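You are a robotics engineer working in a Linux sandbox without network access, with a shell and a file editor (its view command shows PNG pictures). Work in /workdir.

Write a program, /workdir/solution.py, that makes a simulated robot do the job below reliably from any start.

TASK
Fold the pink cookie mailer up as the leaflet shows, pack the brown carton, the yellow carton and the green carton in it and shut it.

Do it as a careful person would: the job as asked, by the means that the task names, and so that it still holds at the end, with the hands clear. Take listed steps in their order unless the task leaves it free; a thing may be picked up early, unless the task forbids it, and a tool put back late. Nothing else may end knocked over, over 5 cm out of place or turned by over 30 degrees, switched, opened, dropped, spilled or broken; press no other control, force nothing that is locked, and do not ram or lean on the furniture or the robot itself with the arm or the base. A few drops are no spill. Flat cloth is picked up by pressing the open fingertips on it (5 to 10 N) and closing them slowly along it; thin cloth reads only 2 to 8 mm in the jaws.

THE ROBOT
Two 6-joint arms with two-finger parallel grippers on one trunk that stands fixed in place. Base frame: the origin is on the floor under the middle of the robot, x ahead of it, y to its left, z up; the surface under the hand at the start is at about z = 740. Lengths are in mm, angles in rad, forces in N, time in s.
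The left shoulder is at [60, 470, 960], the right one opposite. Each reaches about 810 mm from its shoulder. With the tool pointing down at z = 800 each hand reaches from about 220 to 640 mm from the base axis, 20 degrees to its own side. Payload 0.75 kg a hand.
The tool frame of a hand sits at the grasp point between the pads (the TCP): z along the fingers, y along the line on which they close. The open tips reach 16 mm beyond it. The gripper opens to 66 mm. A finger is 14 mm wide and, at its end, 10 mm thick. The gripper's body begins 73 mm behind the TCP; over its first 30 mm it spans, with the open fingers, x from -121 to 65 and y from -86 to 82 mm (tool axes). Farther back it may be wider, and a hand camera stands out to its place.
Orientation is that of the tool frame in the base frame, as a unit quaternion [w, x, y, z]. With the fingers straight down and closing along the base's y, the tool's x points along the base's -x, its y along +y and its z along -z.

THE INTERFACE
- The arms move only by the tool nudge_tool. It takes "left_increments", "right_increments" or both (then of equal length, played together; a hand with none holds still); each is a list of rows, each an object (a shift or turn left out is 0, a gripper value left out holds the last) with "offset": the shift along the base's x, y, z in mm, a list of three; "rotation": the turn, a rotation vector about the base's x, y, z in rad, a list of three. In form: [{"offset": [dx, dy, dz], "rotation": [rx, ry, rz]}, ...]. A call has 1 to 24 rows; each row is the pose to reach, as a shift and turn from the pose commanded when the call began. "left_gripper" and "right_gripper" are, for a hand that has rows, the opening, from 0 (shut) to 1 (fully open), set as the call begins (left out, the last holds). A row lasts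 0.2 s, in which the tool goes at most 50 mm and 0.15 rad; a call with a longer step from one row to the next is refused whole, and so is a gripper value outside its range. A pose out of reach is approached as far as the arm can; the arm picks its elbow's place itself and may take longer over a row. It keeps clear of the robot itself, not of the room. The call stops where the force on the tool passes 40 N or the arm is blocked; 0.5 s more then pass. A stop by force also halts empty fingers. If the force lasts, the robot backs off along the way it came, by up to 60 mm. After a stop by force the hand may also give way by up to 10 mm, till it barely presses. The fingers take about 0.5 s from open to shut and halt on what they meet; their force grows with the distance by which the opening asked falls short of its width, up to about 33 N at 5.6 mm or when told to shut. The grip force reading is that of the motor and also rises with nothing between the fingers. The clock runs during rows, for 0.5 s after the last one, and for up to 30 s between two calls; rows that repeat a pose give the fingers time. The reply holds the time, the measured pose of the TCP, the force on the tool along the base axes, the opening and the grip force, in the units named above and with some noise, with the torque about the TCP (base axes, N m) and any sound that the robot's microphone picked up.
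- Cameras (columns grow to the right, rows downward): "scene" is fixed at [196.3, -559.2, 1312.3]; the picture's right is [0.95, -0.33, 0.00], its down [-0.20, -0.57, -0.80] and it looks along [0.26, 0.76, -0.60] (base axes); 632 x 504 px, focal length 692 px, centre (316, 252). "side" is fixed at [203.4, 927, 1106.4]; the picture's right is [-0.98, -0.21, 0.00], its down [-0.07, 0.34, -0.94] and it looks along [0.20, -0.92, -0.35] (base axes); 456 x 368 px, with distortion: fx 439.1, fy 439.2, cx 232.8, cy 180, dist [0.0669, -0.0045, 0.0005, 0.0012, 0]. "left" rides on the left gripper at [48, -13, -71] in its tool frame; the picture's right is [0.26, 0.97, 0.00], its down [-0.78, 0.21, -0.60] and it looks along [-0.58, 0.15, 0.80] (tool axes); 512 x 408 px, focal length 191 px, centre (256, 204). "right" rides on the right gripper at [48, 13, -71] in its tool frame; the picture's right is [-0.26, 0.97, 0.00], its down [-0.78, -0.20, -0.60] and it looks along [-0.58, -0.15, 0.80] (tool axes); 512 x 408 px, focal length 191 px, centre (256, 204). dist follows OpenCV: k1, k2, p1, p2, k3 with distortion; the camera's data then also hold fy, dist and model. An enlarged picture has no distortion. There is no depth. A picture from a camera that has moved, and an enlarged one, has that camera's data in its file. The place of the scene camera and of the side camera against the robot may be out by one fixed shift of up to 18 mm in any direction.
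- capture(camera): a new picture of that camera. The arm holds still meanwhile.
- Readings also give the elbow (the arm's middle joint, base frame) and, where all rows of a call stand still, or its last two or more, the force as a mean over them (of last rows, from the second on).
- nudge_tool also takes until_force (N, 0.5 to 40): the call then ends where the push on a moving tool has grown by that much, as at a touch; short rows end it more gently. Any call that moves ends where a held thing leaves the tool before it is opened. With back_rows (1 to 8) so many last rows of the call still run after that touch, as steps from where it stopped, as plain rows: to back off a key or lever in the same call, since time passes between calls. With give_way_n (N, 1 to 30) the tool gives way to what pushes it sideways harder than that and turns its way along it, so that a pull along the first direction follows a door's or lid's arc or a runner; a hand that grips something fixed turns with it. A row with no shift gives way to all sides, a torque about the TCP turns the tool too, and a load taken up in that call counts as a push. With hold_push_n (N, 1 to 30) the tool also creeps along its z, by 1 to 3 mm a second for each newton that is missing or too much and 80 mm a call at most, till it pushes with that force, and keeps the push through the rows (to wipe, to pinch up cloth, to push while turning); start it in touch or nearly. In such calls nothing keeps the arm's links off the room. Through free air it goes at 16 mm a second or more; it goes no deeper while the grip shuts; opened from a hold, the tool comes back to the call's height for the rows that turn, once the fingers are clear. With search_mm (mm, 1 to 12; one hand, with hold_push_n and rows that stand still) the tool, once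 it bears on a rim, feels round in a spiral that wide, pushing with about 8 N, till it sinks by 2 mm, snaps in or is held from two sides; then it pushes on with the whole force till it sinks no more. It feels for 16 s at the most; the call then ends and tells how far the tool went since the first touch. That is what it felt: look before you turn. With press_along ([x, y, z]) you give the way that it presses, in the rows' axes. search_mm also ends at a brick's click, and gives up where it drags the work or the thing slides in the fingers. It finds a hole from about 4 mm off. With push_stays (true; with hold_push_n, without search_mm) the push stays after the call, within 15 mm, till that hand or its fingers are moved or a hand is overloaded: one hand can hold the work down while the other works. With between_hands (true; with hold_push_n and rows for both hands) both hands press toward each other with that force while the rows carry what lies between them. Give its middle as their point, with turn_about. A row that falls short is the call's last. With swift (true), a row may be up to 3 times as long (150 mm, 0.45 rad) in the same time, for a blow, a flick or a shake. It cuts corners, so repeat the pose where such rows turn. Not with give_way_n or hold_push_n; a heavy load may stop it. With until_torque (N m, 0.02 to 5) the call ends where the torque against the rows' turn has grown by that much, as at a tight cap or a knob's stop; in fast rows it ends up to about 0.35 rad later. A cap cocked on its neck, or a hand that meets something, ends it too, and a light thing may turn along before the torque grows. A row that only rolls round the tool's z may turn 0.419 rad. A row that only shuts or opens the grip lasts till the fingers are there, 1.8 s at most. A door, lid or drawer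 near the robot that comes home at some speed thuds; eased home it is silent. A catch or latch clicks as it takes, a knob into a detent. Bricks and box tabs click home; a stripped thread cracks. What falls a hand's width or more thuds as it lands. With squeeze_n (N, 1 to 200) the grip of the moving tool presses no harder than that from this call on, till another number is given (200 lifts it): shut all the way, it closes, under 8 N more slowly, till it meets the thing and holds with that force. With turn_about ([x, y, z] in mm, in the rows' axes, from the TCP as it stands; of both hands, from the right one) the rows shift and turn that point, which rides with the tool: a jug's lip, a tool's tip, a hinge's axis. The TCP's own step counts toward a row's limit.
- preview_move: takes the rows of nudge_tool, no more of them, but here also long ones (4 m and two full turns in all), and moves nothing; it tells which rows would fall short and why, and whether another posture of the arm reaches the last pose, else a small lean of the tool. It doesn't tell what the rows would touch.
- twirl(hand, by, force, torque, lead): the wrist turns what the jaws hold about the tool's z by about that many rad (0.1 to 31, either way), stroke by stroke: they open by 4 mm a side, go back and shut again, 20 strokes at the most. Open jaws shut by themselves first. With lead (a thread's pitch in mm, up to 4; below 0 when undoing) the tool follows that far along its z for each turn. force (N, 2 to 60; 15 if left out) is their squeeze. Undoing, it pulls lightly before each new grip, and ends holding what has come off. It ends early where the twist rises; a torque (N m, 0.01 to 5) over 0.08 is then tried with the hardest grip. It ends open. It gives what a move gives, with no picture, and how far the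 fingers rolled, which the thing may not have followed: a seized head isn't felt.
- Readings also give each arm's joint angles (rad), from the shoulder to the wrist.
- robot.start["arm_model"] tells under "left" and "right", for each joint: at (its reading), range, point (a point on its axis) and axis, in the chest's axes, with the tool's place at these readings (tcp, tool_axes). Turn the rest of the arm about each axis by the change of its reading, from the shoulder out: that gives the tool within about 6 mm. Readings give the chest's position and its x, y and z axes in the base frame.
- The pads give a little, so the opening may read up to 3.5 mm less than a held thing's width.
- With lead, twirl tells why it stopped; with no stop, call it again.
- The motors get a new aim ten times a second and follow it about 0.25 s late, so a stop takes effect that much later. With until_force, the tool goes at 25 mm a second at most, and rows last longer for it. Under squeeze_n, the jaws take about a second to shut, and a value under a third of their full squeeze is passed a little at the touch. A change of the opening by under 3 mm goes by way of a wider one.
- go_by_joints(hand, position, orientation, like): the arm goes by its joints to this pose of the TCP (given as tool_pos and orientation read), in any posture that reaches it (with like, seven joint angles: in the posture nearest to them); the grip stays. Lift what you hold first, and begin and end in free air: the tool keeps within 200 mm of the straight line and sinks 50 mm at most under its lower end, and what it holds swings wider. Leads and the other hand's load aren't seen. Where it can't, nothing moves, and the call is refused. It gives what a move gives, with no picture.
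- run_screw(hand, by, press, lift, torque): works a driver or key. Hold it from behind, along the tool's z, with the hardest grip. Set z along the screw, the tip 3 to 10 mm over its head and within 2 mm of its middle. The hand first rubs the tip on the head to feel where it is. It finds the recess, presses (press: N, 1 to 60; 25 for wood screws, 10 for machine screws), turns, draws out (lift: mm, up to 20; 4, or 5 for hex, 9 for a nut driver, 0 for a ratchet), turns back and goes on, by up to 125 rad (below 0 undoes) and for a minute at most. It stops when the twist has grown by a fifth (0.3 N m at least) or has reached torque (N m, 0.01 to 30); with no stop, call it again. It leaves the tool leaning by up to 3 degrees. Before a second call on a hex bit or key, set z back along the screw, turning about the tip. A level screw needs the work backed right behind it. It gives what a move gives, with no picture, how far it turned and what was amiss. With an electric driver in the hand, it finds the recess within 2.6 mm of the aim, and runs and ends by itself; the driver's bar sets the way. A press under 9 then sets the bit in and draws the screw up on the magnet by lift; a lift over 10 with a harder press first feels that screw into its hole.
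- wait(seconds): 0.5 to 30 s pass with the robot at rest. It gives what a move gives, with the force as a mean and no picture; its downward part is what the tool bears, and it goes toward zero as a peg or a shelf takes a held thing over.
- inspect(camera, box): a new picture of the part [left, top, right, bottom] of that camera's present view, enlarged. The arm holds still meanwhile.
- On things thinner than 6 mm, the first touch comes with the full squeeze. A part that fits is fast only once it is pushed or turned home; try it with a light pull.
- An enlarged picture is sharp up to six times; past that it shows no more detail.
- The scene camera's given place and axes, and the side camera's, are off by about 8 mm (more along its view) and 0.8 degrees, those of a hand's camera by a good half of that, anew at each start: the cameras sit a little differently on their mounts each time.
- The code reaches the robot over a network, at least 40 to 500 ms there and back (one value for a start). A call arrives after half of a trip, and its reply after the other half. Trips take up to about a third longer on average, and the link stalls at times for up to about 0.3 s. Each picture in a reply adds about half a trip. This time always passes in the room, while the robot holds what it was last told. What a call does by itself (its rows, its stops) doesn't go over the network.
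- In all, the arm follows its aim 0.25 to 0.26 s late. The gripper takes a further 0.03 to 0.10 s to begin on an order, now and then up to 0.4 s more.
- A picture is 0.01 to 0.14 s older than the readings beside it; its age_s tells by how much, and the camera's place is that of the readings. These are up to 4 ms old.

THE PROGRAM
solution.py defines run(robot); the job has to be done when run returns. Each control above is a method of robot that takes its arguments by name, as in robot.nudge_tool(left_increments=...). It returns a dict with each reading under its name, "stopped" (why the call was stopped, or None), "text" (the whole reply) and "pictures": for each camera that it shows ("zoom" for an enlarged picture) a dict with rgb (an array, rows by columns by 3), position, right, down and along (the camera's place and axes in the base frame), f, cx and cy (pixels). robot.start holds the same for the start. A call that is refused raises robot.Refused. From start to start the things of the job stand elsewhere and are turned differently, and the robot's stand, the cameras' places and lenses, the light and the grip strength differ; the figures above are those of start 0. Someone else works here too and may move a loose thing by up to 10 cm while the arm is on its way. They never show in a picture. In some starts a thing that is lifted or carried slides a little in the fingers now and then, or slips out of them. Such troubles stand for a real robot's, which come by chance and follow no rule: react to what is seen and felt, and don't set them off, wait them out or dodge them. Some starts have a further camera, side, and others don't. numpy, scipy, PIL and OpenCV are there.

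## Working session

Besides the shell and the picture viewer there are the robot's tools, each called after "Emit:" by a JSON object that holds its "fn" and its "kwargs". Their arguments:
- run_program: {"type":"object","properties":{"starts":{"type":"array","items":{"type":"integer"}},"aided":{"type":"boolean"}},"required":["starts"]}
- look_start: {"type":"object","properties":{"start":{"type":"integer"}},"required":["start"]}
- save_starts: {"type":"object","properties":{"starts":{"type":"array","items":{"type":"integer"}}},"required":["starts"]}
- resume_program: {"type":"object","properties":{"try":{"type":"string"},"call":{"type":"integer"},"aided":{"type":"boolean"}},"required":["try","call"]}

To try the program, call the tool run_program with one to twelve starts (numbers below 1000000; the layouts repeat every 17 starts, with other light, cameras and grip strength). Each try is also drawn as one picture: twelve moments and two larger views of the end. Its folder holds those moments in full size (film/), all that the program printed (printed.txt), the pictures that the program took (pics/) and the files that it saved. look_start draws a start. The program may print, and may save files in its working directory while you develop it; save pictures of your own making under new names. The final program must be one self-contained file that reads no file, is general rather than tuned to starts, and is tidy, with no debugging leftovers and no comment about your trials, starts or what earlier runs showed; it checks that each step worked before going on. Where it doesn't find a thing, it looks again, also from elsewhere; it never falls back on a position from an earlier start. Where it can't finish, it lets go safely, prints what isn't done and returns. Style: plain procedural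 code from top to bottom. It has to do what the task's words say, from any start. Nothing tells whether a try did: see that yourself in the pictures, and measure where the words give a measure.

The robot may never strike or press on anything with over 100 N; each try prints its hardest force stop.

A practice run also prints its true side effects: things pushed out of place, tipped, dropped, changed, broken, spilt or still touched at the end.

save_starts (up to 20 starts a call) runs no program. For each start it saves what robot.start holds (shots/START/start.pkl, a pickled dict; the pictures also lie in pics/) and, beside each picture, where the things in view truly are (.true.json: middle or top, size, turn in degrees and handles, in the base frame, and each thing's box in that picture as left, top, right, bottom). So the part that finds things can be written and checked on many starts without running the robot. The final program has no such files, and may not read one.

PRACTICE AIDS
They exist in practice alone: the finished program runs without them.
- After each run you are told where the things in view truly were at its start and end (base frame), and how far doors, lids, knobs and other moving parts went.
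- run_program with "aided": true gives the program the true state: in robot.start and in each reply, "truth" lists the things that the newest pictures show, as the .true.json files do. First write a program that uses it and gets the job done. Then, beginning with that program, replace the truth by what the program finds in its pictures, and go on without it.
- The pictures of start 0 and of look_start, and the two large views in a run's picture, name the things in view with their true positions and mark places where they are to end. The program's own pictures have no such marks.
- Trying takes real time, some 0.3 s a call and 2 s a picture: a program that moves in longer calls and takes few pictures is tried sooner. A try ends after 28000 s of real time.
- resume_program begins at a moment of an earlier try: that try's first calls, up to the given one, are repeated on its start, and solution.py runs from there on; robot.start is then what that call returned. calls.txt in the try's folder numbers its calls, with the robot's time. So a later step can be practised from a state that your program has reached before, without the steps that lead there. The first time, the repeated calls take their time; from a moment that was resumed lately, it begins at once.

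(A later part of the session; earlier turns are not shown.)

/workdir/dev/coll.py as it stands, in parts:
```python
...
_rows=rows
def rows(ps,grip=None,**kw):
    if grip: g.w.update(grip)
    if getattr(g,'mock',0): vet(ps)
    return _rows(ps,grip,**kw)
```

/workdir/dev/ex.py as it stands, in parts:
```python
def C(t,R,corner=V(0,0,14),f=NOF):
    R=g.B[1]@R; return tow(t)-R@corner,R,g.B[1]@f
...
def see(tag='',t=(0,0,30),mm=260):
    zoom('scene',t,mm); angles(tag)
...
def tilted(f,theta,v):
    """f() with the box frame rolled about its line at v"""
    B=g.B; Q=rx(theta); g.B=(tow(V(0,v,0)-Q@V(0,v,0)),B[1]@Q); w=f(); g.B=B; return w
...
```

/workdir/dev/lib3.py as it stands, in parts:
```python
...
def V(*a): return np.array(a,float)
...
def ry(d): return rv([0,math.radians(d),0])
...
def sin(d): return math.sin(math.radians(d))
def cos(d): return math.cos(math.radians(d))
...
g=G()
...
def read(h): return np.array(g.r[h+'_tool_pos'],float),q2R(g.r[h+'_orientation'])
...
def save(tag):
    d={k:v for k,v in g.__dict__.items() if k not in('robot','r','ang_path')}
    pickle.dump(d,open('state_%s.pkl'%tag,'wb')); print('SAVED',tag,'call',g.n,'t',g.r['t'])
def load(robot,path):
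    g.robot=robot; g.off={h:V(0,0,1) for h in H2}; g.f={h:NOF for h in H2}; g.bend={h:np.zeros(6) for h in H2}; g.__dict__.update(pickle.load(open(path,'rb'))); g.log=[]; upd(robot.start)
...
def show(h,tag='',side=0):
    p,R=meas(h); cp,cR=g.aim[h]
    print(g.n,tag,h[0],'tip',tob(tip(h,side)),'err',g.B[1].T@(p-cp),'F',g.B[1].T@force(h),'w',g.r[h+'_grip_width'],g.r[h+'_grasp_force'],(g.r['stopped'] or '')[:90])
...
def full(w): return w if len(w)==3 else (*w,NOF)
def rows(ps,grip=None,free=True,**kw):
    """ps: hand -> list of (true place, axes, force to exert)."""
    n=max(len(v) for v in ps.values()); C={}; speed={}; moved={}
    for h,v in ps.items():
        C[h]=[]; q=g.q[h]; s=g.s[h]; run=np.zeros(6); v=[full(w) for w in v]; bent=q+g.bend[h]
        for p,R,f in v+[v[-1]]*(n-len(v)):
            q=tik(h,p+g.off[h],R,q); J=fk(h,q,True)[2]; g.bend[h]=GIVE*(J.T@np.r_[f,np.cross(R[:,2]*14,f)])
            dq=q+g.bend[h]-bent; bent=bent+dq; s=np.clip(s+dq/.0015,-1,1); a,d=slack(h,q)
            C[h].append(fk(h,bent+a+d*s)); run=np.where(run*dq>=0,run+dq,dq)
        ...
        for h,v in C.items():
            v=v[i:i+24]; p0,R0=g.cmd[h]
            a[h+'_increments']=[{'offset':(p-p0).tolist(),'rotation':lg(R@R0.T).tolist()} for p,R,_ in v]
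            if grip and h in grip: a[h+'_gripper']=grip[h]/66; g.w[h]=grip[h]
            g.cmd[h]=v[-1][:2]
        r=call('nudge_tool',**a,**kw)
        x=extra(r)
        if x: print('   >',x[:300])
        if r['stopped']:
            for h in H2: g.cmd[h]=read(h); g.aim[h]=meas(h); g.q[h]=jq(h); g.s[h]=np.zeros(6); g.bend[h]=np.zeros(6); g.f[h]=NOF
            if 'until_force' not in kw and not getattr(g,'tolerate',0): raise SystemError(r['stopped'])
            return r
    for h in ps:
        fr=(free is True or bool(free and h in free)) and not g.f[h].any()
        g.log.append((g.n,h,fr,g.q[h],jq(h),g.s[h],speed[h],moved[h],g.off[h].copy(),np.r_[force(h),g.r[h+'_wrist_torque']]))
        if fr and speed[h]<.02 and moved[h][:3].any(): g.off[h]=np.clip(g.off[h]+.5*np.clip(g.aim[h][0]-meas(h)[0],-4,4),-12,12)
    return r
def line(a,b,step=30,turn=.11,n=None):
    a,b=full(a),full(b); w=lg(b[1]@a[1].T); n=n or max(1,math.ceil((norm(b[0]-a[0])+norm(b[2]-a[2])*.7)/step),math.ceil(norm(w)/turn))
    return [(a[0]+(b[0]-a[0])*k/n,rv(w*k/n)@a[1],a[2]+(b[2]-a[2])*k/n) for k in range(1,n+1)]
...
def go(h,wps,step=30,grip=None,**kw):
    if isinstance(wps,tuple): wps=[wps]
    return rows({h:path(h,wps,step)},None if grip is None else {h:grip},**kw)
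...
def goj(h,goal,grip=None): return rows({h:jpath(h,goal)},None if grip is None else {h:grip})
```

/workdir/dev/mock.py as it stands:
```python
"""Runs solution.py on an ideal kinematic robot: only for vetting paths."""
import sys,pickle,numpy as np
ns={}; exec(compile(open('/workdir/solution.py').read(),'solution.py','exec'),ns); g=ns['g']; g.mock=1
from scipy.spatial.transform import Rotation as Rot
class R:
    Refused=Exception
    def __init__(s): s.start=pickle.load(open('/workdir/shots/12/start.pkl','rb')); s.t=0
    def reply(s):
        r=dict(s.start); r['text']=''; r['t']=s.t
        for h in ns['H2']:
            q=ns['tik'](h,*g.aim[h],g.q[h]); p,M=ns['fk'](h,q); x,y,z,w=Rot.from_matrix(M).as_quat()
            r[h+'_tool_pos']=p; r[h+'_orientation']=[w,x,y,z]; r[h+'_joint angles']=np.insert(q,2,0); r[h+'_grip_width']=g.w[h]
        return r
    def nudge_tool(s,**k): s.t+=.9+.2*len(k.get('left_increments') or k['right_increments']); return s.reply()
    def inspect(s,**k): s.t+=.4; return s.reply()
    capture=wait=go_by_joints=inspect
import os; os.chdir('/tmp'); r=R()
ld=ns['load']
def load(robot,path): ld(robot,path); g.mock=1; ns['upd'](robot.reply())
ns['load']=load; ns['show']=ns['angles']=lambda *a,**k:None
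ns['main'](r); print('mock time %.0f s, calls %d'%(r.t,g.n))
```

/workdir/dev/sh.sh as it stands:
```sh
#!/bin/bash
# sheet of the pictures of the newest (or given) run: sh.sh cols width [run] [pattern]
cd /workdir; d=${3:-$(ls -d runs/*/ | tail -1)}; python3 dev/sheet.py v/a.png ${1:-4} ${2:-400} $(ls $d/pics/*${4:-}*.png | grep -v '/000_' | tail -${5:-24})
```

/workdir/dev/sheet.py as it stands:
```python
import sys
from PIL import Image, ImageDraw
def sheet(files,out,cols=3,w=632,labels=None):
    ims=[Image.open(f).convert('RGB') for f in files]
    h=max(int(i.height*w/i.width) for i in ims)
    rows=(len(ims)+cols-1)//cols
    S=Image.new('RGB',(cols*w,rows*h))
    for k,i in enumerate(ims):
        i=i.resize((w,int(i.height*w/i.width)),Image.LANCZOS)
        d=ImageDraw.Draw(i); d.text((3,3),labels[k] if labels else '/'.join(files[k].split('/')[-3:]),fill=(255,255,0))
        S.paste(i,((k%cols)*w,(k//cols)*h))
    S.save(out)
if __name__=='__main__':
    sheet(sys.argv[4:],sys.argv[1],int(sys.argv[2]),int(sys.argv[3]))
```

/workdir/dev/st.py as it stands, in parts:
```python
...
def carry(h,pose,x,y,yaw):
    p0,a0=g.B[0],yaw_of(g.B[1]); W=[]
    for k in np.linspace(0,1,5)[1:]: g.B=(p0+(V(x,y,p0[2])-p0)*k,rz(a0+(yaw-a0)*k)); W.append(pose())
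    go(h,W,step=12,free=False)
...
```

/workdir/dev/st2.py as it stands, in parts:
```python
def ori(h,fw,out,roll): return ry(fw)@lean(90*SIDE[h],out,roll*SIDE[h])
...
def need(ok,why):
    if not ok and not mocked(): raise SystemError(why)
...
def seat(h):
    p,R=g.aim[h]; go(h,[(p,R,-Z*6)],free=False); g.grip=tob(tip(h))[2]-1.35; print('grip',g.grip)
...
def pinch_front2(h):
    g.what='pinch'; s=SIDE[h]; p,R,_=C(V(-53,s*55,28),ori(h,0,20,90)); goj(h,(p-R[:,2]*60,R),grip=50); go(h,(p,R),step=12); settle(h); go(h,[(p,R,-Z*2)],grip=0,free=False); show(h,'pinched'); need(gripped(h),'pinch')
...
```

```bash
cd /workdir; ls runs | tail -5; ls runs/075_start12 runs/075_start12/pics | head -80; tail -30 runs/075_start12/printed.txt
```

```text
071_start12
072_start12
073_start12
074_start12
075_start12
runs/075_start12:
calls.txt
film
film.png
log.pkl
pics
printed.txt
solution.py
state_back.pkl
state_ears1.pkl
state_ears2.pkl
state_front.pkl
state_over.pkl

runs/075_start12/pics:
075_zoom.json
075_zoom.png
081_zoom.json
081_zoom.png
090_zoom.json
090_zoom.png
092_zoom.json
092_zoom.png
099_zoom.json
099_zoom.png
101_zoom.json
101_zoom.png
111_zoom.json
111_zoom.png
116_zoom.json
116_zoom.png
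124_zoom.json
124_zoom.png
131_zoom.json
131_zoom.png
137_zoom.json
137_zoom.png
143_zoom.json
143_zoom.png
151_zoom.json
151_zoom.png
156_zoom.json
156_zoom.png
159_zoom.json
159_zoom.png
169_zoom.json
169_zoom.png
173_zoom.json
173_zoom.png
177_zoom.json
177_zoom.png
181_zoom.json
181_zoom.png
185_zoom.json
185_zoom.png
196_zoom.json
196_zoom.png
200_zoom.json
200_zoom.png
204_zoom.json
204_zoom.png
207_zoom.json
207_zoom.png
212_zoom.json
212_zoom.png
95  r tip [ 53.3 -60.6 125.5] err [-4.   1.4 -0.8] F [-5.7 -1.6 12.6] w 2.8 32.5 
99  r tip [131.9 -61.5  93.4] err [-1.9  0.5 -2.8] F [-3.1 -4.9  6.2] w 2.7 33.1 
101 waited ANG bw=135 fw=-8 [359.0, 11.0, 778.0] -13.0 135
107 front over ANG bw=63 fw=118 [368.0, 22.0, 742.0] 1.0 0
112  ANG bw=65 fw=61 [370.0, 22.0, 741.0] 1.0 0
SAVED back call 112 t 296.4
115 hold l tip [ -4.7 114.1   4.1] err [-1.4  0.3 -1.5] F [ 3.2 -4.8 15. ] w 0.4 25.6 
119 over ANG bw=65 fw=141 lfe=-9 rfe=-7 [386.0, 26.0, 741.0] 9.0 0
119  r tip [-12.3 -29.8  24.6] err [-2.3  0.2  4.3] F [-10.5  -9.9  14.6] w 0.1 25.1 
123 front ANG bw=65 fw=88 lfe=-6 rfe=-11 [388.0, 26.0, 741.0] 10.0 0
126  ANG bw=65 fw=88 lfe=-6 rfe=-11 [389.0, 25.0, 742.0] 10.0 0
SAVED over call 126 t 356.9
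131 pinched r tip [-52.9 -56.1  26.4] err [ 0.1 -1.1 -1.6] F [-1.  -1.6  3.2] w 2.3 33.1 
135 ear in ANG bw=72 fw=91 lbe=145 lfe=-6 rfe=-11 [393.0, 22.0, 741.0] 8.0 0
135  l tip [42.4 71.9 30. ] err [ 3.7  1.  -0.4] F [-2.1  6.3  2.1] w 0.4 26.1 
138 ear out ANG bw=71 fw=91 lbe=85 lfe=-6? rfe=-11 [392.0, 23.0, 741.0] 8.0 0
142 ear in ANG bw=71 fw=91 lbe=85 lfe=146 rfe=-11 [392.0, 23.0, 742.0] 9.0 0
142  l tip [-26.9  69.6  22.9] err [-1.5 -1.3  0.7] F [-1.6  6.5  1.3] w 0.4 26.1 
145 ear out ANG bw=71 fw=91 lbe=85? lfe=86 rfe=-11 [391.0, 23.0, 741.0] 9.0 0
149  ANG bw=71? fw=88? lbe=85 lfe=86 rfe=-11 [391.0, 23.0, 741.0] 9.0 0
SAVED ears1 call 149 t 420.1
154 pinched l tip [-53.3  54.8  27.7] err [-0.2 -0.2 -0.3] F [-0.2 -0.9  7.6] w 2.7 32.5 
159 ear in ANG bw=73 fw=91 lbe=85 lfe=86 rbe=146 rfe=-11 [394.0, 26.0, 741.0] 10.0 0
159  r tip [ 41.5 -73.9  29.2] err [ 2.8 -3.  -1.1] F [-4.8 -5.2  3.1] w 0.0 25.5 
162 ear out ANG bw=70 fw=90 lbe=85 lfe=86 rbe=86 rfe=-11? [393.0, 25.0, 742.0] 10.0 0
166 ear in ANG bw=70 fw=90 lbe=85 lfe=86 rbe=86 rfe=146 [392.0, 24.0, 742.0] 9.0 0
166  r tip [-26.8 -71.4  21.2] err [-1.3 -0.4 -1. ] F [-3.  -6.2  2.5] w 0.0 25.7 
169 ear out ANG bw=70 fw=90 lbe=85 lfe=86 rbe=86? rfe=86 [392.0, 24.0, 742.0] 9.0 0
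173  ANG bw=70? fw=88? lbe=85? lfe=86 rbe=86 rfe=86 [392.0, 24.0, 741.0] 9.0 0
SAVED ears2 call 173 t 487.4
```

```bash
cd /workdir; ls runs/075_start12/film; cat runs/075_start12/calls.txt | tail -12
```

```text
00_146s.png
01_165s.png
02_176s.png
03_199s.png
04_223s.png
05_276s.png
06_291s.png
07_349s.png
08_389s.png
09_435s.png
10_460s.png
11_488s.png
162 460.5 s inspect
163 464.9 s nudge_tool
164 467.3 s nudge_tool
165 472.5 s nudge_tool
166 472.8 s inspect
167 478.8 s wait
168 482.5 s nudge_tool
169 482.8 s inspect
170 484.5 s nudge_tool
171 485.7 s nudge_tool
172 487.4 s nudge_tool
173 487.8 s inspect
```

View /workdir/runs/075_start12/film.png

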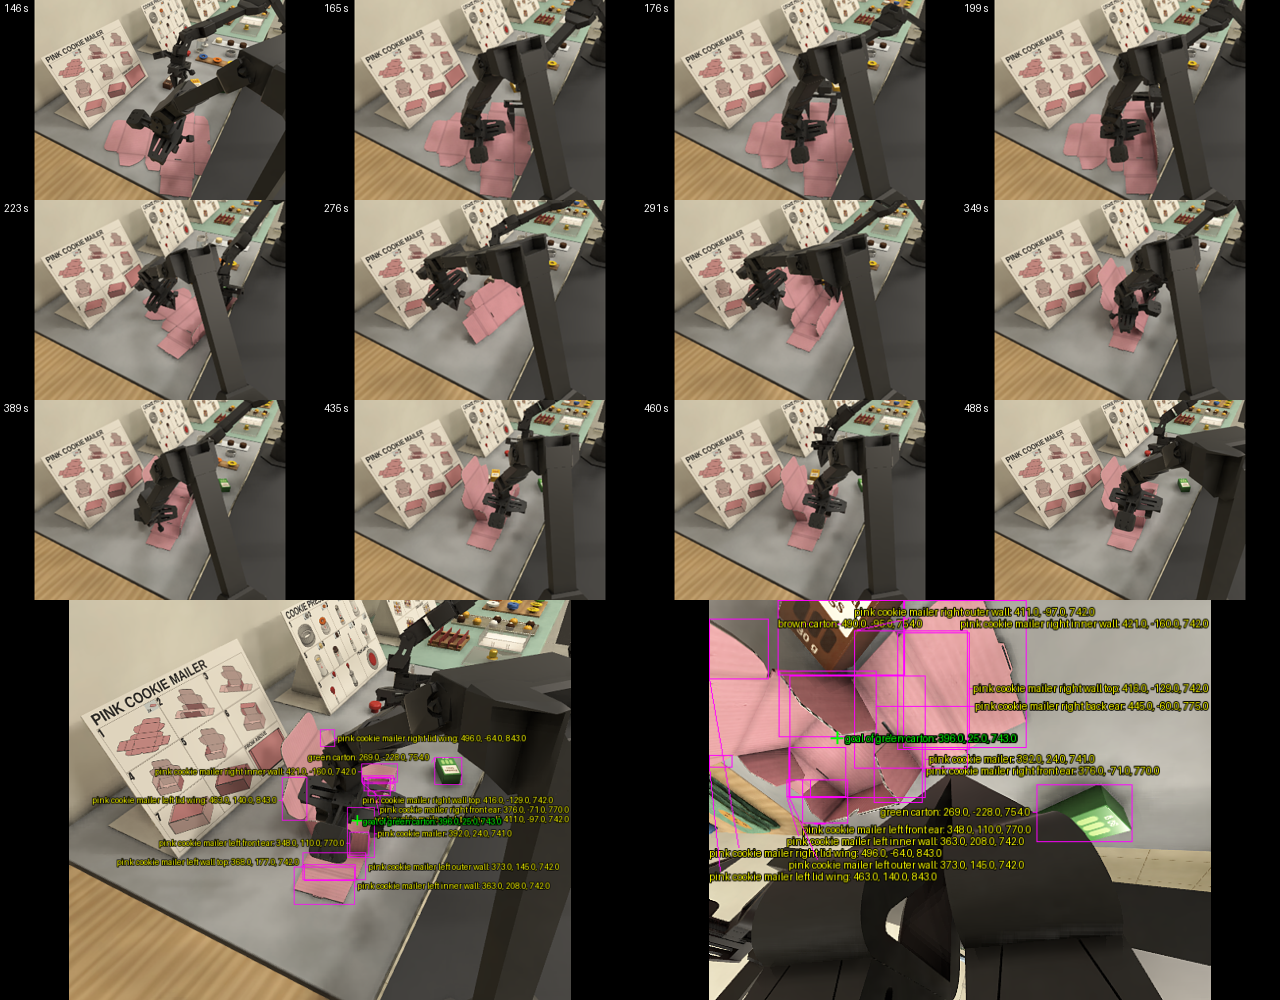

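```bash
cd /workdir/dev; cat > st3.py <<'EOF'
def grasped(h,wall=90):
    Q=ry(wall-90); return C(V(-51.4,0,1.35)+Q@V(0,SIDE[h]*55,g.grip),Q@ori(h,0,20,90))
def side_wall2(h,pivot=213,tilt=12,u=5):
    s=SIDE[h]; o=OTHER[h]; g.what='side'; S=h[0].upper(); near=((0,60*s,40),130)
    def T(vv,z,t,fz=0): return C(V(u,s*vv,z),ori(h,0,t,-(180-2*t)),f=-Z*fz)
    def roll(k): return tilted(lambda:grasped(o),s*k,-s*pivot)
    goj(h,T(265,90,45),grip=0)
    go(o,[roll(k) for k in np.linspace(0,tilt,4)],step=10,free=False); see('tilted')
    go(h,[T(240,45,45),T(196,42,45)],step=15)
    rows({h:line(T(196,42,45),T(175,35,45),n=8),o:[roll(k) for k in np.linspace(tilt,0,9)[1:]]},free=False); see('down')
    g.ang['outer'+S]=20; g.ang_path=lambda k:{'outer'+S:20+70*k}
    go(h,[T(*w) for w in ((150,35,45),(130,38,45),(115,44,35),(104,48,22))],step=8,free=False); see('upright',*near); show(h); save('under'+S)
    go(h,[T(106,70,10),T(108,92,0)],step=8,free=False); see('up',*near)
    go(h,[T(126,92,0)],grip=52,free=False); see('open',*near)
    g.ang['top'+S]=90
    go(h,[T(116-42*sin(b),60+np.interp(b,[0,90],[32,42])*cos(b),0) for b in (20,45,70,90)],step=8,free=False); see('roll',*near)
    g.ang['inner'+S]=70
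    go(h,[T(74,z,0) for z in (45,30,18)],step=8,free=False); see('down',*near); show(h); save('rolled'+S)
    g.ang['inner'+S]=90
    for w,c in ((36,80),(22,85),(12,89),(0,90)):
        go(h,T(c,18,0),grip=w,step=3,free=False); see('shut %d'%w,*near); show(h)
    save('shut'+S); g.tolerate=1
    go(h,[T(90,18,0)],grip=40,free=False); go(h,T(89,30,0),step=4,free=False); see('loose',*near)
    go(h,[T(89,30,0)],grip=0,squeeze_n=12,free=False); show(h)
    for f in (5,10): go(h,[T(89,28,0,f)],free=False); see('push %d'%f,*near); show(h)
    go(h,[T(89,28,0)],grip=40,squeeze_n=200,free=False); go(h,T(89,90,0)); see('free',*near); g.tolerate=0
EOF
cat > e.py <<'EOF'
def main(robot):
    load(robot,'/workdir/runs/075_start12/state_ears2.pkl'); g.leaf=600
    see('start'); need(g.T['front wall']['now']>80 and g.T['back wall']['now']>60,'replay')
    pinch_front2('right'); seat('right'); carry('right',lambda:grasped('right'),375,20,0); see('carried'); save('carried')
    side_wall2('left'); save('sideL')
EOF
./mk.sh lib3.py model.py vis1.py cal2.py coll.py ex.py st.py st2.py st3.py e.py; python3 mock.py 2>&1 | grep -E 'VET|REACH|mock|Err'
```

```text
   VET 176 pinch r:tip-front -3@3/6 r:finger-front -3@5/6 r:finger-fearR 3@5/6
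   VET 177 pinch r:tip-front 2@0/1 r:finger-fearR 1@0/1
   VET 178 pinch r:tip-front 2@0/1 r:finger-fearR 1@0/1
   VET 179 pinch r:finger-fearR 1@3/4 r:tip-front 2@3/4
   VET 183 side r:tip-front 2@0/7 r:finger-fearR 1@0/7
   VET 186 side r:tip-front 2@7/8 r:finger-fearR 1@7/8
   VET 188 side l:tip-innerL -5@0/16 l:finger-innerL -14@7/16 l:tip-topL -5@7/16 l:tip-outerL -5@7/16 l:finger-topL -3@10/16 l:tip-bearL 2@15/16
   VET 190 side l:tip-outerL -2@0/9 l:tip-topL -1@1/9 l:tip-innerL -1@2/9 l:finger-innerL -9@3/9
   VET 192 side l:tip-innerL -4@0/1 l:finger-innerL -7@0/1
   VET 194 side l:tip-innerL -1@10/11
   VET 196 side l:tip-bearL -2@5/6 l:finger-bearL -2@5/6
   VET 198 side l:tip-bearL -2@0/2 l:finger-bearL -2@0/2 l:tip-outerL 0@0/2 l:finger-outerL 0@0/2 l:finger-topL 1@0/2
   VET 200 side l:tip-bearL -2@1/2 l:finger-bearL -2@0/2 l:tip-outerL -1@0/2 l:finger-outerL -1@0/2 l:finger-topL -1@0/2
   VET 202 side l:tip-bearL -2@1/2 l:finger-bearL -2@0/2 l:tip-outerL -2@0/2 l:finger-outerL -2@0/2 l:finger-topL -1@0/2 l:tip-innerL 2@1/2 l:finger-innerL 2@1/2
   VET 204 side l:tip-bearL 1@0/1 l:finger-bearL -2@0/1 l:tip-outerL -5@0/1 l:finger-outerL -5@0/1 l:finger-topL -5@0/1 l:tip-innerL -5@0/1 l:finger-innerL -5@0/1
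   VET 209 side l:tip-bearL 3@0/1 l:finger-bearL 2@0/1 l:tip-outerL -6@0/1 l:finger-outerL -6@0/1 l:finger-topL -2@0/1 l:tip-innerL -4@0/1 l:finger-innerL -4@0/1
   VET 210 side l:tip-bearL 2@0/1 l:finger-bearL 2@0/1 l:tip-outerL -6@0/1 l:finger-outerL -6@0/1 l:finger-topL -4@0/1 l:tip-innerL -4@0/1 l:finger-innerL -4@0/1
   VET 212 side l:tip-bearL 2@0/1 l:finger-bearL 2@0/1 l:tip-outerL -6@0/1 l:finger-outerL -6@0/1 l:finger-topL -4@0/1 l:tip-innerL -4@0/1 l:finger-innerL -4@0/1
mock time 66 s, calls 217
```

Emit:
{"fn": "resume_program", "kwargs": {"try": "075_start12", "call": 173, "aided": true}}

```text
start 12: the program ran to its end; ended at 560 s after 44 calls; force stops 0; side effects: order box front is still touched; picture: runs/076_start12/film.png
truly, at the start (base frame, mm): pink cookie mailer middle [359.0, 110.0, 741.0], turned -81.0 degrees; brown carton middle [499.0, -126.0, 754.0], turned -180.0 degrees; pink cookie mailer inside top [363.0, 111.0, 743.0], turned -81.0 degrees; yellow carton middle [381.0, -163.0, 754.0], turned 39.0 degrees; green carton middle [273.0, -218.0, 754.0], turned 24.0 degrees; orange star disc middle [368.0, -436.0, 760.0], turned -90.0 degrees; blue clover disc middle [448.0, -436.0, 760.0], turned -90.0 degrees; pink cookie mailer right inner wall middle [386.0, -74.0, 741.0], turned to -0.0 degrees (shut 90.0, open 0.0); wooden disc rest middle [368.0, -436.0, 749.0], turned -90.0 degrees; yellow flower disc middle [288.0, -436.0, 760.0], turned -90.0 degrees; pink cookie mailer right wall top middle [382.0, -43.0, 741.0], turned to -0.0 degrees (shut 90.0, open 0.0); pink cookie mailer front wall middle [279.0, 99.0, 741.0], turned to 0.0 degrees (shut 90.0, open 0.0); red press knob middle [543.0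, -436.0, 754.0], turned -90.0 degrees; pink cookie mailer left front ear middle [264.0, 210.0, 741.0], turned to -0.0 degrees (shut 90.0, open 0.0); pink cookie mailer right outer wall middle [377.0, -11.0, 741.0], turned to -0.0 degrees (shut 90.0, open 0.0); pink cookie mailer right front ear middle [297.0, -12.0, 741.0], turned to -0.0 degrees (shut 90.0, open 0.0)
truly, at the end (base frame, mm): pink cookie mailer middle [371.0, 28.0, 741.0], turned -89.0 degrees; brown carton middle [490.0, -99.0, 754.0], turned -170.0 degrees; pink cookie mailer inside top [375.0, 28.0, 743.0], turned -89.0 degrees; yellow carton middle [498.0, -194.0, 754.0], turned 6.0 degrees; green carton middle [269.0, -226.0, 754.0], turned 31.0 degrees; pink cookie mailer right front ear middle [343.0, -65.0, 769.0], turned to 85.0 degrees (shut 90.0, open 0.0); pink cookie mailer front wall middle [319.0, 27.0, 770.0], turned to 90.4 degrees (shut 90.0, open 0.0); pink cookie mailer left lid wing middle [447.0, 132.0, 846.0], turned to 0.6 degrees (shut 90.0, open 0.0); pink cookie mailer left inner wall middle [369.0, 165.0, 791.0], turned to 1.5 degrees (shut 90.0, open 0.0); pink cookie mailer left back ear middle [406.0, 120.0, 774.0], turned to 85.7 degrees (shut 90.0, open 0.0); pink cookie mailer left front ear middle [341.0, 118.0, 769.0], turned to 86.7 degrees (shut 90.0, open 0.0); pink cookie mailer right outer wall middle [373.0, -95.0, 742.0], turned to 0.7 degrees (shut 90.0, open 0.0); pink cookie mailer right back ear middle [409.0, -64.0, 774.0], turned to 84.8 degrees (shut 90.0, open 0.0); pink cookie mailer left outer wall middle [369.0, 149.0, 750.0], turned to 16.0 degrees (shut 90.0, open 0.0); pink cookie mailer left wall top middle [369.0, 176.0, 761.0], turned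 to 91.9 degrees (shut 90.0, open 0.0); pink cookie mailer right wall top middle [373.0, -127.0, 742.0], turned to 1.1 degrees (shut 90.0, open 0.0)
truly, parts that move: pink cookie mailer right inner wall turns from 90 (shut) to 0 (open) degrees: -0 at the start, -0 to 1.7 on the way, 1.7 at the end; pink cookie mailer right wall top turns from 90 (shut) to 0 (open) degrees: -0 at the start, -0.2 to 2.1 on the way, 1.1 at the end; pink cookie mailer front wall turns from 90 (shut) to 0 (open) degrees: 0 at the start, -6.2 to 147.4 on the way, 90.4 at the end; pink cookie mailer left front ear turns from 90 (shut) to 0 (open) degrees: -0 at the start, -26.1 to 147.7 on the way, 86.7 at the end; pink cookie mailer right outer wall turns from 90 (shut) to 0 (open) degrees: -0 at the start, -0.4 to 4.7 on the way, 0.7 at the end; pink cookie mailer right front ear turns from 90 (shut) to 0 (open) degrees: -0 at the start, -26.1 to 145.2 on the way, 85 at the end; pink cookie mailer left outer wall turns from 90 (shut) to 0 (open) degrees: 0 at the start, -1 to 55.9 on the way, 16 at the end; pink cookie mailer left wall top turns from 90 (shut) to 0 (open) degrees: 0.6 at the start, 0.3 to 156.6 on the way, 91.9 at the end
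2.5 -0.   7.7] w 2.8 33.0 
grip 25.459960698292683
181 carried ANG bw=70 fw=90 lbe=85? lfe=87 rbe=85 rfe=85 [373.0, 26.0, 742.0] 1.0 0
SAVED carried call 181 t 503.6
185 tilted ANG bw=70 fw=82 lbe=85? lfe=87 rbe=85 rfe=85 row=5 [371.0, 23.0, 779.0] 1.0 14
188 down ANG bw=70 fw=91 lbe=86 lfe=87 liw=14 low=18 lwt=14 rbe=85 rfe=85 [371.0, 24.0, 742.0] 1.0 0
190 upright ANG bw=70? fw=91 lbe=101 lfe=87 liw=-3 low=56 lwt=110 rbe=85 rfe=85 [374.0, 20.0, 741.0] 0.0 0
190  l tip [ 11.6 106.8  55.9] err [6.5 2.9 7.9] F [-7.2 12.1 12.7] w 0.0 21.1 
SAVED underL call 190 t 526.1
192 up ANG bw=70? fw=90 lbe=86 lfe=87 liw=3 low=43 lwt=79 rbe=85 rfe=85 [371.0, 25.0, 742.0] 1.0 0
194 open ANG bw=70? fw=90 lbe=86 lfe=87 liw=5 low=46 lwt=81 rbe=85 rfe=85 [371.0, 26.0, 742.0] 1.0 0
196 roll ANG bw=70 fw=90 lbe=86 lfe=87 liw=8 low=14 lwt=114 rbe=85 rfe=85 [371.0, 26.0, 742.0] 1.0 0
198 down ANG bw=70 fw=90 lbe=92 lfe=94 liw=8 lwt=156 rbe=85 rfe=85 [369.0, 28.0, 742.0] 1.0 0
198  l tip [ 3.6 71.  20.4] err [-1.4 -3.   2.4] F [-0.1 -1.9  3.5] w 52.0 0.1 
SAVED rolledL call 198 t 537.6
200 shut 36 ANG bw=70 fw=90 lbe=96 lfe=102 liw=7 lwt=156 rbe=85 rfe=85 [369.0, 28.0, 741.0] 1.0 0
200  l tip [ 5.9 79.5 19.8] err [ 0.9 -0.5  1.8] F [ 3.5 -5.  -1.4] w 35.8 0.0 
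202 shut 22 ANG bw=70 fw=90 lbe=97 lfe=104 liw=7 low=3 lwt=156 rbe=85 rfe=85 [370.0, 28.0, 741.0] 1.0 0
202  l tip [ 7.  84.4 20.5] err [ 2.  -0.6  2.5] F [ 4.1 -5.6 -1.3] w 22.0 0.1 
204 shut 12 ANG bw=70 fw=90 lbe=98 lfe=106 liw=7 low=4 lwt=157 rbe=85 rfe=85 [370.0, 28.0, 741.0] 1.0 0
204  l tip [ 5.9 87.9 20.7] err [ 0.8 -1.1  2.7] F [ 5.1 -5.4 -1.1] w 11.8 0.0 
206 shut 0 ANG bw=70 fw=90 lbe=91 lfe=94 liw=11 lwt=154 rbe=85 rfe=85 [370.0, 28.0, 742.0] 1.0 0
206  l tip [ 6.6 89.4 21.7] err [ 1.5 -0.6  3.7] F [ 0.3 -0.7 -0.1] w 1.7 32.8 
SAVED shutL call 206 t 544.9
209 loose ANG bw=70 fw=90 lbe=89 lfe=92 liw=5 low=10 lwt=142 rbe=85 rfe=85 [370.0, 28.0, 742.0] 1.0 0
210  l tip [ 9.2 90.2 35.5] err [4.1 1.1 5.5] F [-0.1  0.8  0.4] w 2.2 14.5 
212 push 5 ANG bw=77 fw=90 lbe=93 lfe=95 liw=6 low=7 lwt=150 rbe=85 rfe=85 [371.0, 28.0, 741.0] 1.0 0
212  l tip [ 5.1 88.7 30.2] err [ 0.2 -0.4  2.2] F [-2.4  0.4 12.1] w 2.2 12.9 
214 push 10 ANG bw=78 fw=90 lbe=93 lfe=95 liw=6 low=6 lwt=151 rbe=85 rfe=85 [371.0, 28.0, 741.0] 1.0 0
214  l tip [ 4.2 88.3 29.7] err [-0.8 -0.8  1.7] F [-0.4 -1.6 13.3] w 2.1 13.3 
217 free ANG bw=76? fw=90 lbe=86 lfe=87 low=16 lwt=92 rbe=85 rfe=85 [371.0, 28.0, 741.0] 1.0 0
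SAVED sideL call 217 t 559.1
```

```bash
cd /workdir; dev/sh.sh 3 520 runs/076_start12 zoom 15; ls runs/076_start12/pics | head -50 | tr '\n' ' '
```

```text
213_zoom.json 213_zoom.png 214_zoom.json 214_zoom.png 221_zoom.json 221_zoom.png 226_zoom.json 226_zoom.png 229_zoom.json 229_zoom.png 231_zoom.json 231_zoom.png 233_zoom.json 233_zoom.png 235_zoom.json 235_zoom.png 237_zoom.json 237_zoom.png 240_zoom.json 240_zoom.png 242_zoom.json 242_zoom.png 244_zoom.json 244_zoom.png 246_zoom.json 246_zoom.png 248_zoom.json 248_zoom.png 251_zoom.json 251_zoom.png 254_zoom.json 254_zoom.png 256_zoom.json 256_zoom.png 259_zoom.json 259_zoom.png 
```

View /workdir/v/a.png

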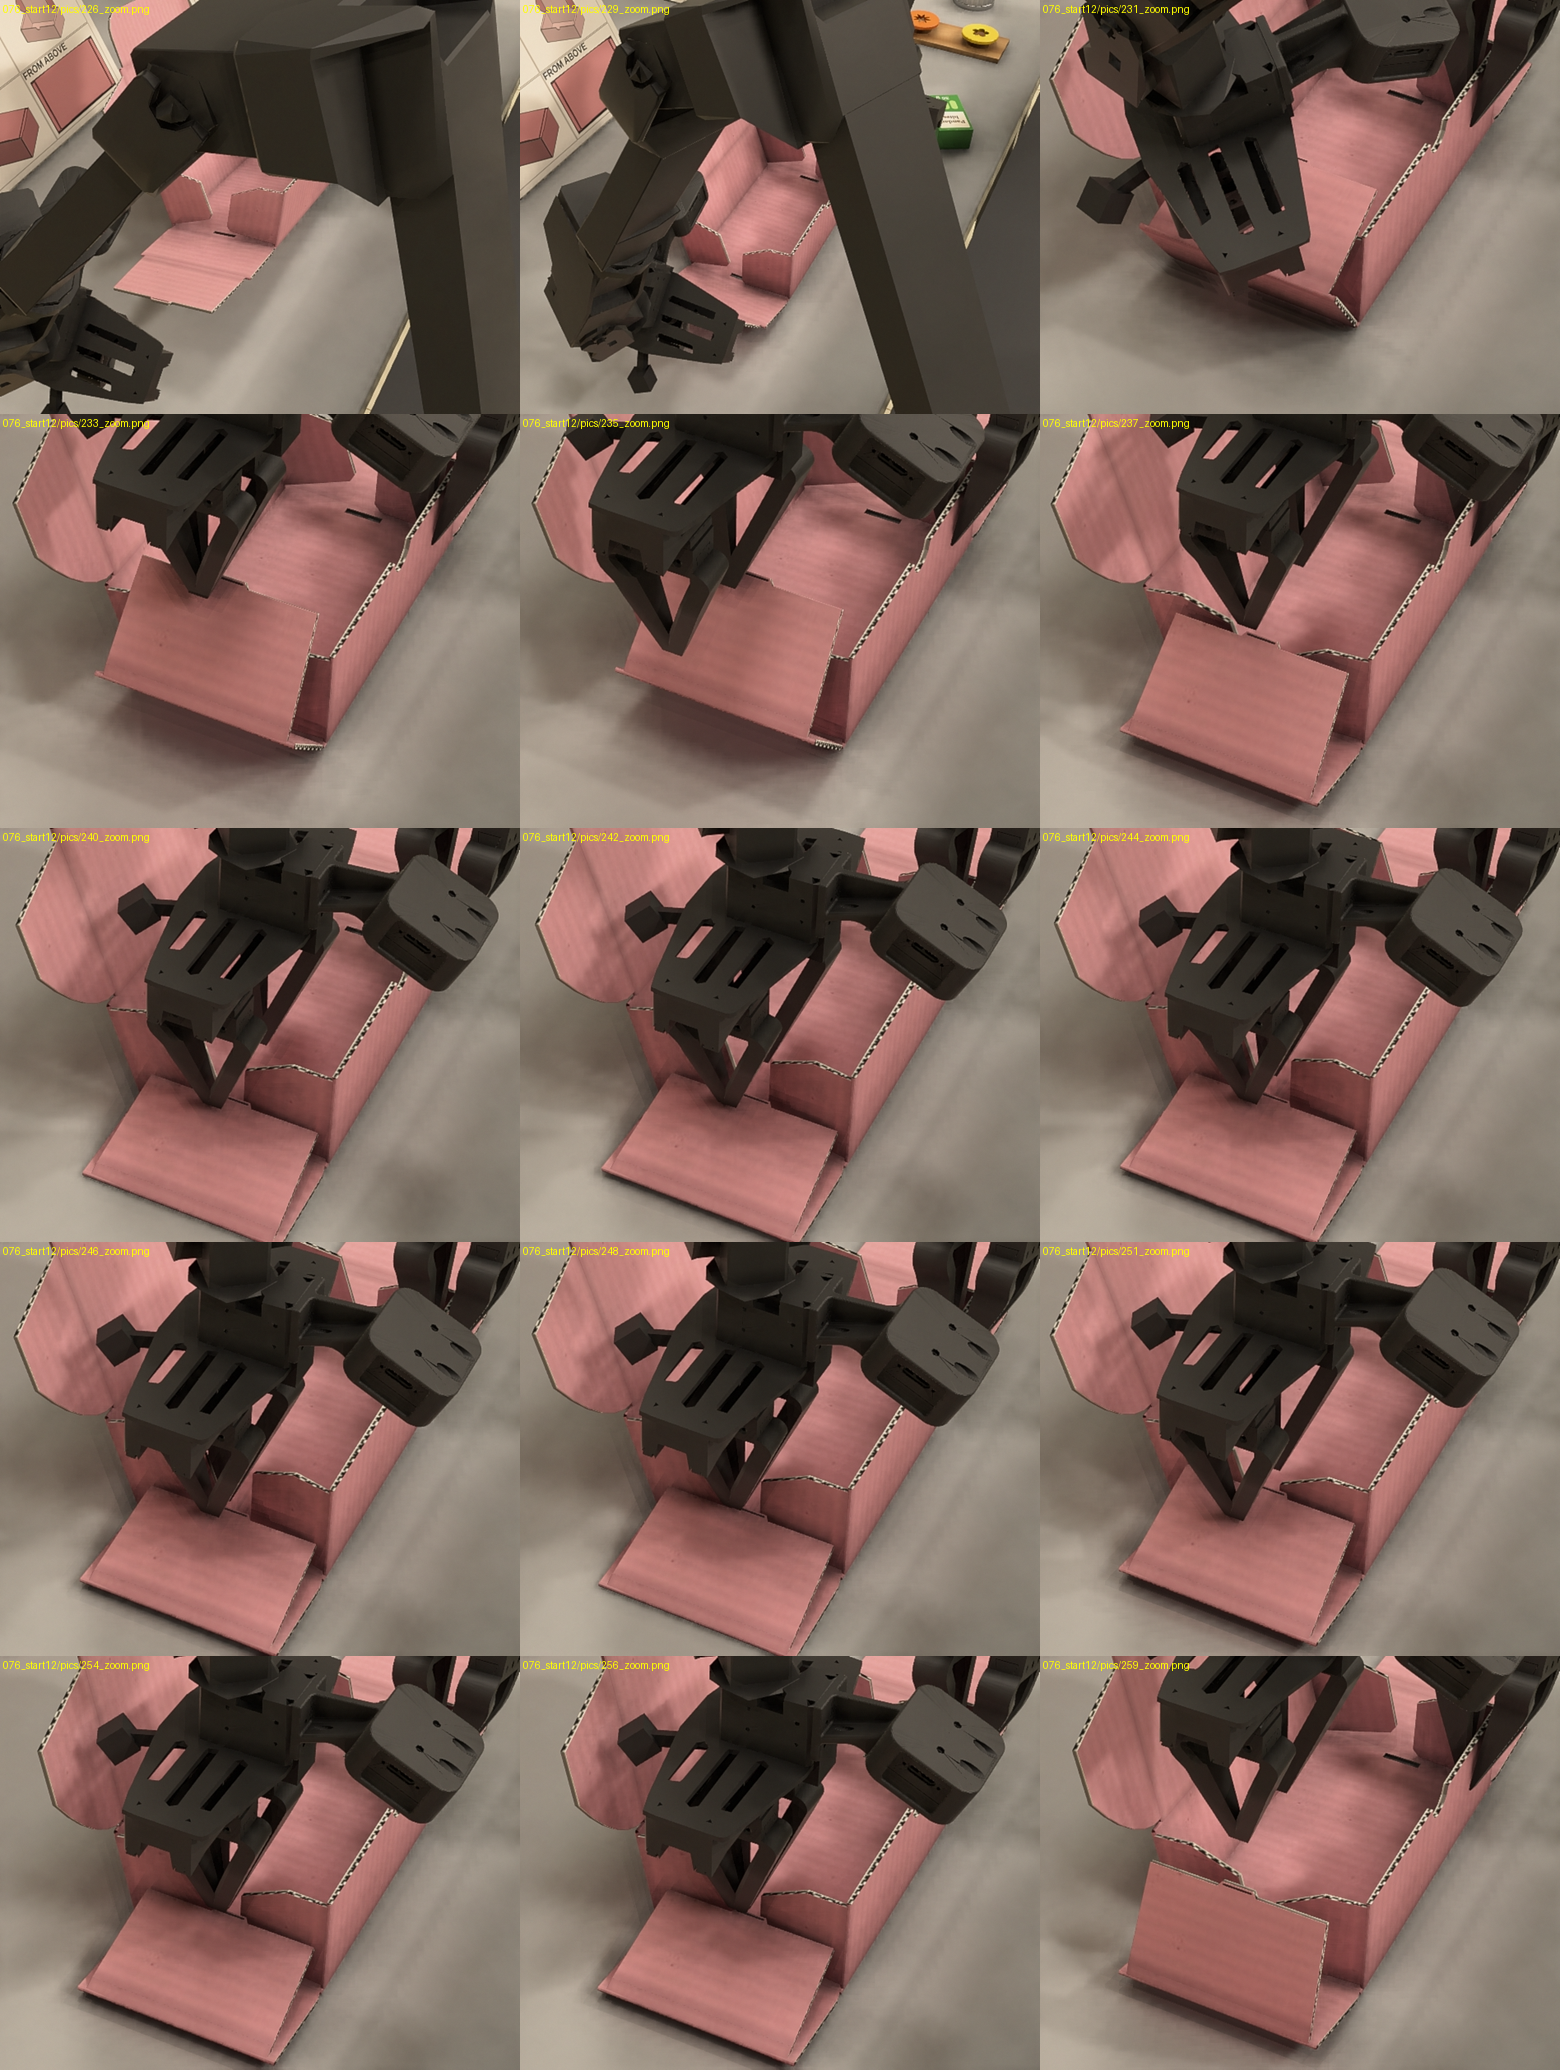

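```bash
cd /workdir/dev; python3 - <<'EOF'
s=open('st3.py').read()
s=s.replace("""rows({h:line(T(196,42,45),T(175,35,45),n=8),o:[roll(k) for k in np.linspace(tilt,0,9)[1:]]},free=False); see('down')""","""rows({h:line(T(196,42,45),T(160,13,45),n=8),o:[roll(k) for k in np.linspace(tilt,0,9)[1:]]},free=False); see('down')""")
s=s.replace("""go(h,[T(*w) for w in ((150,35,45),(130,38,45),(115,44,35),(104,48,22))],step=8,free=False); see('upright',*near); show(h); save('under'+S)""",
"""for w in ((140,14,45),(128,26,42),(115,38,32),(104,44,22)): go(h,T(*w),step=8,free=False); see(str(w),*near)
    show(h); save('under'+S); need(g.T[h+' outer wall']['now']>72,'outer wall')""")
open('st3.py','w').write(s)
EOF
cat > e.py <<'EOF'
def main(robot):
    load(robot,'/workdir/runs/076_start12/state_carried.pkl'); g.leaf=600
    side_wall2('left'); save('sideL')
EOF
./mk.sh lib3.py model.py vis1.py cal2.py coll.py ex.py st.py st2.py st3.py e.py; python3 mock.py 2>&1 | grep -E 'VET|REACH|mock|Err' | grep -E 'REACH|mock|Err|table|-r:|stand'
```

```text
mock time 53 s, calls 223
```

Emit:
{"fn": "resume_program", "kwargs": {"try": "076_start12", "call": 181, "aided": true}}

```text
start 12: the program ran to its end; ended at 544 s after 25 calls; force stops 0; side effects: order box front is still touched; order box left side is still touched; order box left inner is still touched; picture: runs/077_start12/film.png
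truly, at the start (base frame, mm): pink cookie mailer middle [359.0, 110.0, 741.0], turned -81.0 degrees; brown carton middle [499.0, -126.0, 754.0], turned -180.0 degrees; pink cookie mailer inside top [363.0, 111.0, 743.0], turned -81.0 degrees; yellow carton middle [381.0, -163.0, 754.0], turned 39.0 degrees; green carton middle [273.0, -218.0, 754.0], turned 24.0 degrees; orange star disc middle [368.0, -436.0, 760.0], turned -90.0 degrees; blue clover disc middle [448.0, -436.0, 760.0], turned -90.0 degrees; pink cookie mailer right inner wall middle [386.0, -74.0, 741.0], turned to -0.0 degrees (shut 90.0, open 0.0); wooden disc rest middle [368.0, -436.0, 749.0], turned -90.0 degrees; yellow flower disc middle [288.0, -436.0, 760.0], turned -90.0 degrees; pink cookie mailer right wall top middle [382.0, -43.0, 741.0], turned to -0.0 degrees (shut 90.0, open 0.0); pink cookie mailer front wall middle [279.0, 99.0, 741.0], turned to 0.0 degrees (shut 90.0, open 0.0); red press knob middle [543.0, -436.0, 754.0], turned -90.0 degrees; pink cookie mailer left front ear middle [264.0, 210.0, 741.0], turned to -0.0 degrees (shut 90.0, open 0.0); pink cookie mailer right outer wall middle [377.0, -11.0, 741.0], turned to -0.0 degrees (shut 90.0, open 0.0); pink cookie mailer right front ear middle [297.0, -12.0, 741.0], turned to -0.0 degrees (shut 90.0, open 0.0)
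truly, at the end (base frame, mm): pink cookie mailer middle [370.0, 27.0, 742.0], turned -89.0 degrees; brown carton middle [490.0, -99.0, 754.0], turned -170.0 degrees; pink cookie mailer inside top [374.0, 27.0, 743.0], turned -89.0 degrees; yellow carton middle [498.0, -194.0, 754.0], turned 6.0 degrees; green carton middle [269.0, -226.0, 754.0], turned 31.0 degrees; pink cookie mailer left inner wall middle [369.0, 102.0, 779.0], turned to 102.2 degrees (shut 90.0, open 0.0); pink cookie mailer left outer wall middle [369.0, 121.0, 771.0], turned to 89.4 degrees (shut 90.0, open 0.0); pink cookie mailer left wall top middle [369.0, 119.0, 802.0], turned to 49.0 degrees (shut 90.0, open 0.0); pink cookie mailer left front ear middle [340.0, 117.0, 769.0], turned to 89.4 degrees (shut 90.0, open 0.0); pink cookie mailer left back ear middle [409.0, 118.0, 775.0], turned to 90.2 degrees (shut 90.0, open 0.0); pink cookie mailer right front ear middle [342.0, -65.0, 769.0], turned to 85.1 degrees (shut 90.0, open 0.0); pink cookie mailer front wall middle [319.0, 27.0, 770.0], turned to 90.5 degrees (shut 90.0, open 0.0); pink cookie mailer right outer wall middle [372.0, -95.0, 742.0], turned to 0.7 degrees (shut 90.0, open 0.0); pink cookie mailer right back ear middle [412.0, -64.0, 775.0], turned to 84.8 degrees (shut 90.0, open 0.0); pink cookie mailer back wall middle [432.0, 28.0, 769.0], turned to 69.0 degrees (shut 90.0, open 0.0); pink cookie mailer left lid wing middle [459.0, 132.0, 843.0], turned to 0.7 degrees (shut 90.0, open 0.0)
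truly, parts that move: pink cookie mailer right inner wall turns from 90 (shut) to 0 (open) degrees: -0 at the start, -0 to 1.6 on the way, 1.6 at the end; pink cookie mailer right wall top turns from 90 (shut) to 0 (open) degrees: -0 at the start, -0 to 2 on the way, 1.1 at the end; pink cookie mailer front wall turns from 90 (shut) to 0 (open) degrees: 0 at the start, 0 to 92.7 on the way, 90.5 at the end; pink cookie mailer left front ear turns from 90 (shut) to 0 (open) degrees: -0 at the start, -0 to 90 on the way, 89.4 at the end; pink cookie mailer right outer wall turns from 90 (shut) to 0 (open) degrees: -0 at the start, -0 to 4.5 on the way, 0.7 at the end; pink cookie mailer right front ear turns from 90 (shut) to 0 (open) degrees: -0 at the start, -0 to 85.3 on the way, 85.1 at the end; pink cookie mailer right back ear turns from 90 (shut) to 0 (open) degrees: 85 at the start, 84.8 to 85 on the way, 84.8 at the end; pink cookie mailer left inner wall turns from 90 (shut) to 0 (open) degrees: -0 at the start, -0 to 102.2 on the way, 102.2 at the end
185 tilted ANG bw=70 fw=82 lbe=85? lfe=87 rbe=85 rfe=85 row=4 [371.0, 23.0, 778.0] 1.0 14
188 down ANG bw=70 fw=90 lbe=86 lfe=87 liw=11 low=19 lwt=25 rbe=85 rfe=85 [373.0, 24.0, 742.0] 0.0 1
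190 (140, 14, 45) ANG bw=70? fw=91 lbe=86 lfe=87 liw=10 low=30 lwt=26 rbe=85 rfe=85 [373.0, 23.0, 742.0] 0.0 0
192 (128, 26, 42) ANG bw=70? fw=91 lbe=86 lfe=87 liw=7 low=48 lwt=20 rbe=85 rfe=85 [372.0, 24.0, 742.0] 0.0 0
194 (115, 38, 32) ANG bw=70? fw=91 lbe=86 lfe=88 liw=6 low=70 lwt=16 rbe=85 rfe=85 [371.0, 26.0, 743.0] 1.0 1
196 (104, 44, 22) ANG bw=70? fw=93 lbe=89 lfe=89 liw=4 low=89 lwt=13 rbe=85 rfe=85 [370.0, 27.0, 744.0] 1.0 2
196  l tip [  8.  105.1  45. ] err [3.1 1.1 1. ] F [-2.2  4.7  0.4] w 0.0 20.8 
SAVED underL call 196 t 529.7
198 up ANG bw=70? fw=90 lbe=86 lfe=89 liw=5 low=80 lwt=16 rbe=85 rfe=85 [370.0, 27.0, 742.0] 1.0 0
200 open ANG bw=70? fw=90 lbe=87 lfe=89 liw=5 low=85 lwt=16 rbe=85 rfe=85 [370.0, 27.0, 742.0] 1.0 0
202 roll ANG bw=70 fw=90 lbe=99 lfe=90 liw=28 low=90 lwt=65 rbe=85 rfe=85 [371.0, 27.0, 742.0] 1.0 0
204 down ANG bw=69 fw=90 lbe=88 lfe=89 liw=80 low=88 lwt=57 rbe=85 rfe=85 [371.0, 27.0, 742.0] 1.0 0
204  l tip [ 4.5 73.9 17.9] err [-0.5 -0.3 -0.1] F [-0.7 -0.5  2.2] w 52.2 0.7 
SAVED rolledL call 204 t 541.3
   > stopped in row 2 (left hand): the held thing left the tool; the commanded pose is now the measured one
ABORT stopped in row 2 (left hand): the held thing left the tool; the commanded pose is now the measured one
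205  l tip [ 4.9 77.8 16.9] err [0. 0. 0.] F [-1.7  1.7  1.9] w 38.9 0.5 stopped in row 2 (left hand): the held thing left the tool; the commanded pose is now the 
205  r tip [-50.9 -53.6  26.7] err [0. 0. 0.] F [-0.5 -1.3 -1.1] w 2.8 33.1 stopped in row 2 (left hand): the held thing left the tool; the commanded pose is now the 
206 abort ANG bw=69 fw=91 lbe=90 lfe=89 liw=102 low=89 lwt=49 rbe=85 rfe=85 [370.0, 27.0, 742.0] 1.0 0
```

```bash
cd /workdir/dev; python3 - <<'EOF'
s=open('lib3.py').read()
s=s.replace("""        if r['stopped']:
            for h in H2:""","""        if r['stopped'] and 'left the tool' in r['stopped'] and not again:
            for h in H2: g.cmd[h]=read(h)
            return rows({h:[v[-1]]*2 for h,v in ps.items()}|{h:[(*g.aim[h],g.f[h])] for h in H2 if h not in ps},grip,False,True,**kw)
        if r['stopped']:
            for h in H2:""").replace("def rows(ps,grip=None,free=True,**kw):","def rows(ps,grip=None,free=True,again=False,**kw):")
open('lib3.py','w').write(s)
s=open('coll.py').read()
s=s.replace("def rows(ps,grip=None,**kw):","def rows(ps,grip=None,*a,**kw):").replace("return _rows(ps,grip,**kw)","return _rows(ps,grip,*a,**kw)")
open('coll.py','w').write(s)
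s=open('st3.py').read()
s=s.replace("""    g.ang['inner'+S]=90
""","""def side_click(h,u=5):
    s=SIDE[h]; S=h[0].upper(); near=((0,60*s,40),130); g.ang['inner'+S]=90
    def T(vv,z,t,fz=0): return C(V(u,s*vv,z),ori(h,0,t,-(180-2*t)),f=-Z*fz)
""")
open('st3.py','w').write(s)
EOF
cat > e.py <<'EOF'
def main(robot):
    load(robot,'/workdir/runs/077_start12/state_rolledL.pkl'); g.leaf=600
    side_click('left'); save('sideL')
EOF
./mk.sh lib3.py model.py vis1.py cal2.py coll.py ex.py st.py st2.py st3.py e.py; python3 mock.py 2>&1 | grep -E 'VET|REACH|mock|Err' | grep -E 'REACH|mock|Err|table|-r:|stand'
```

```text
mock time 17 s, calls 223
```

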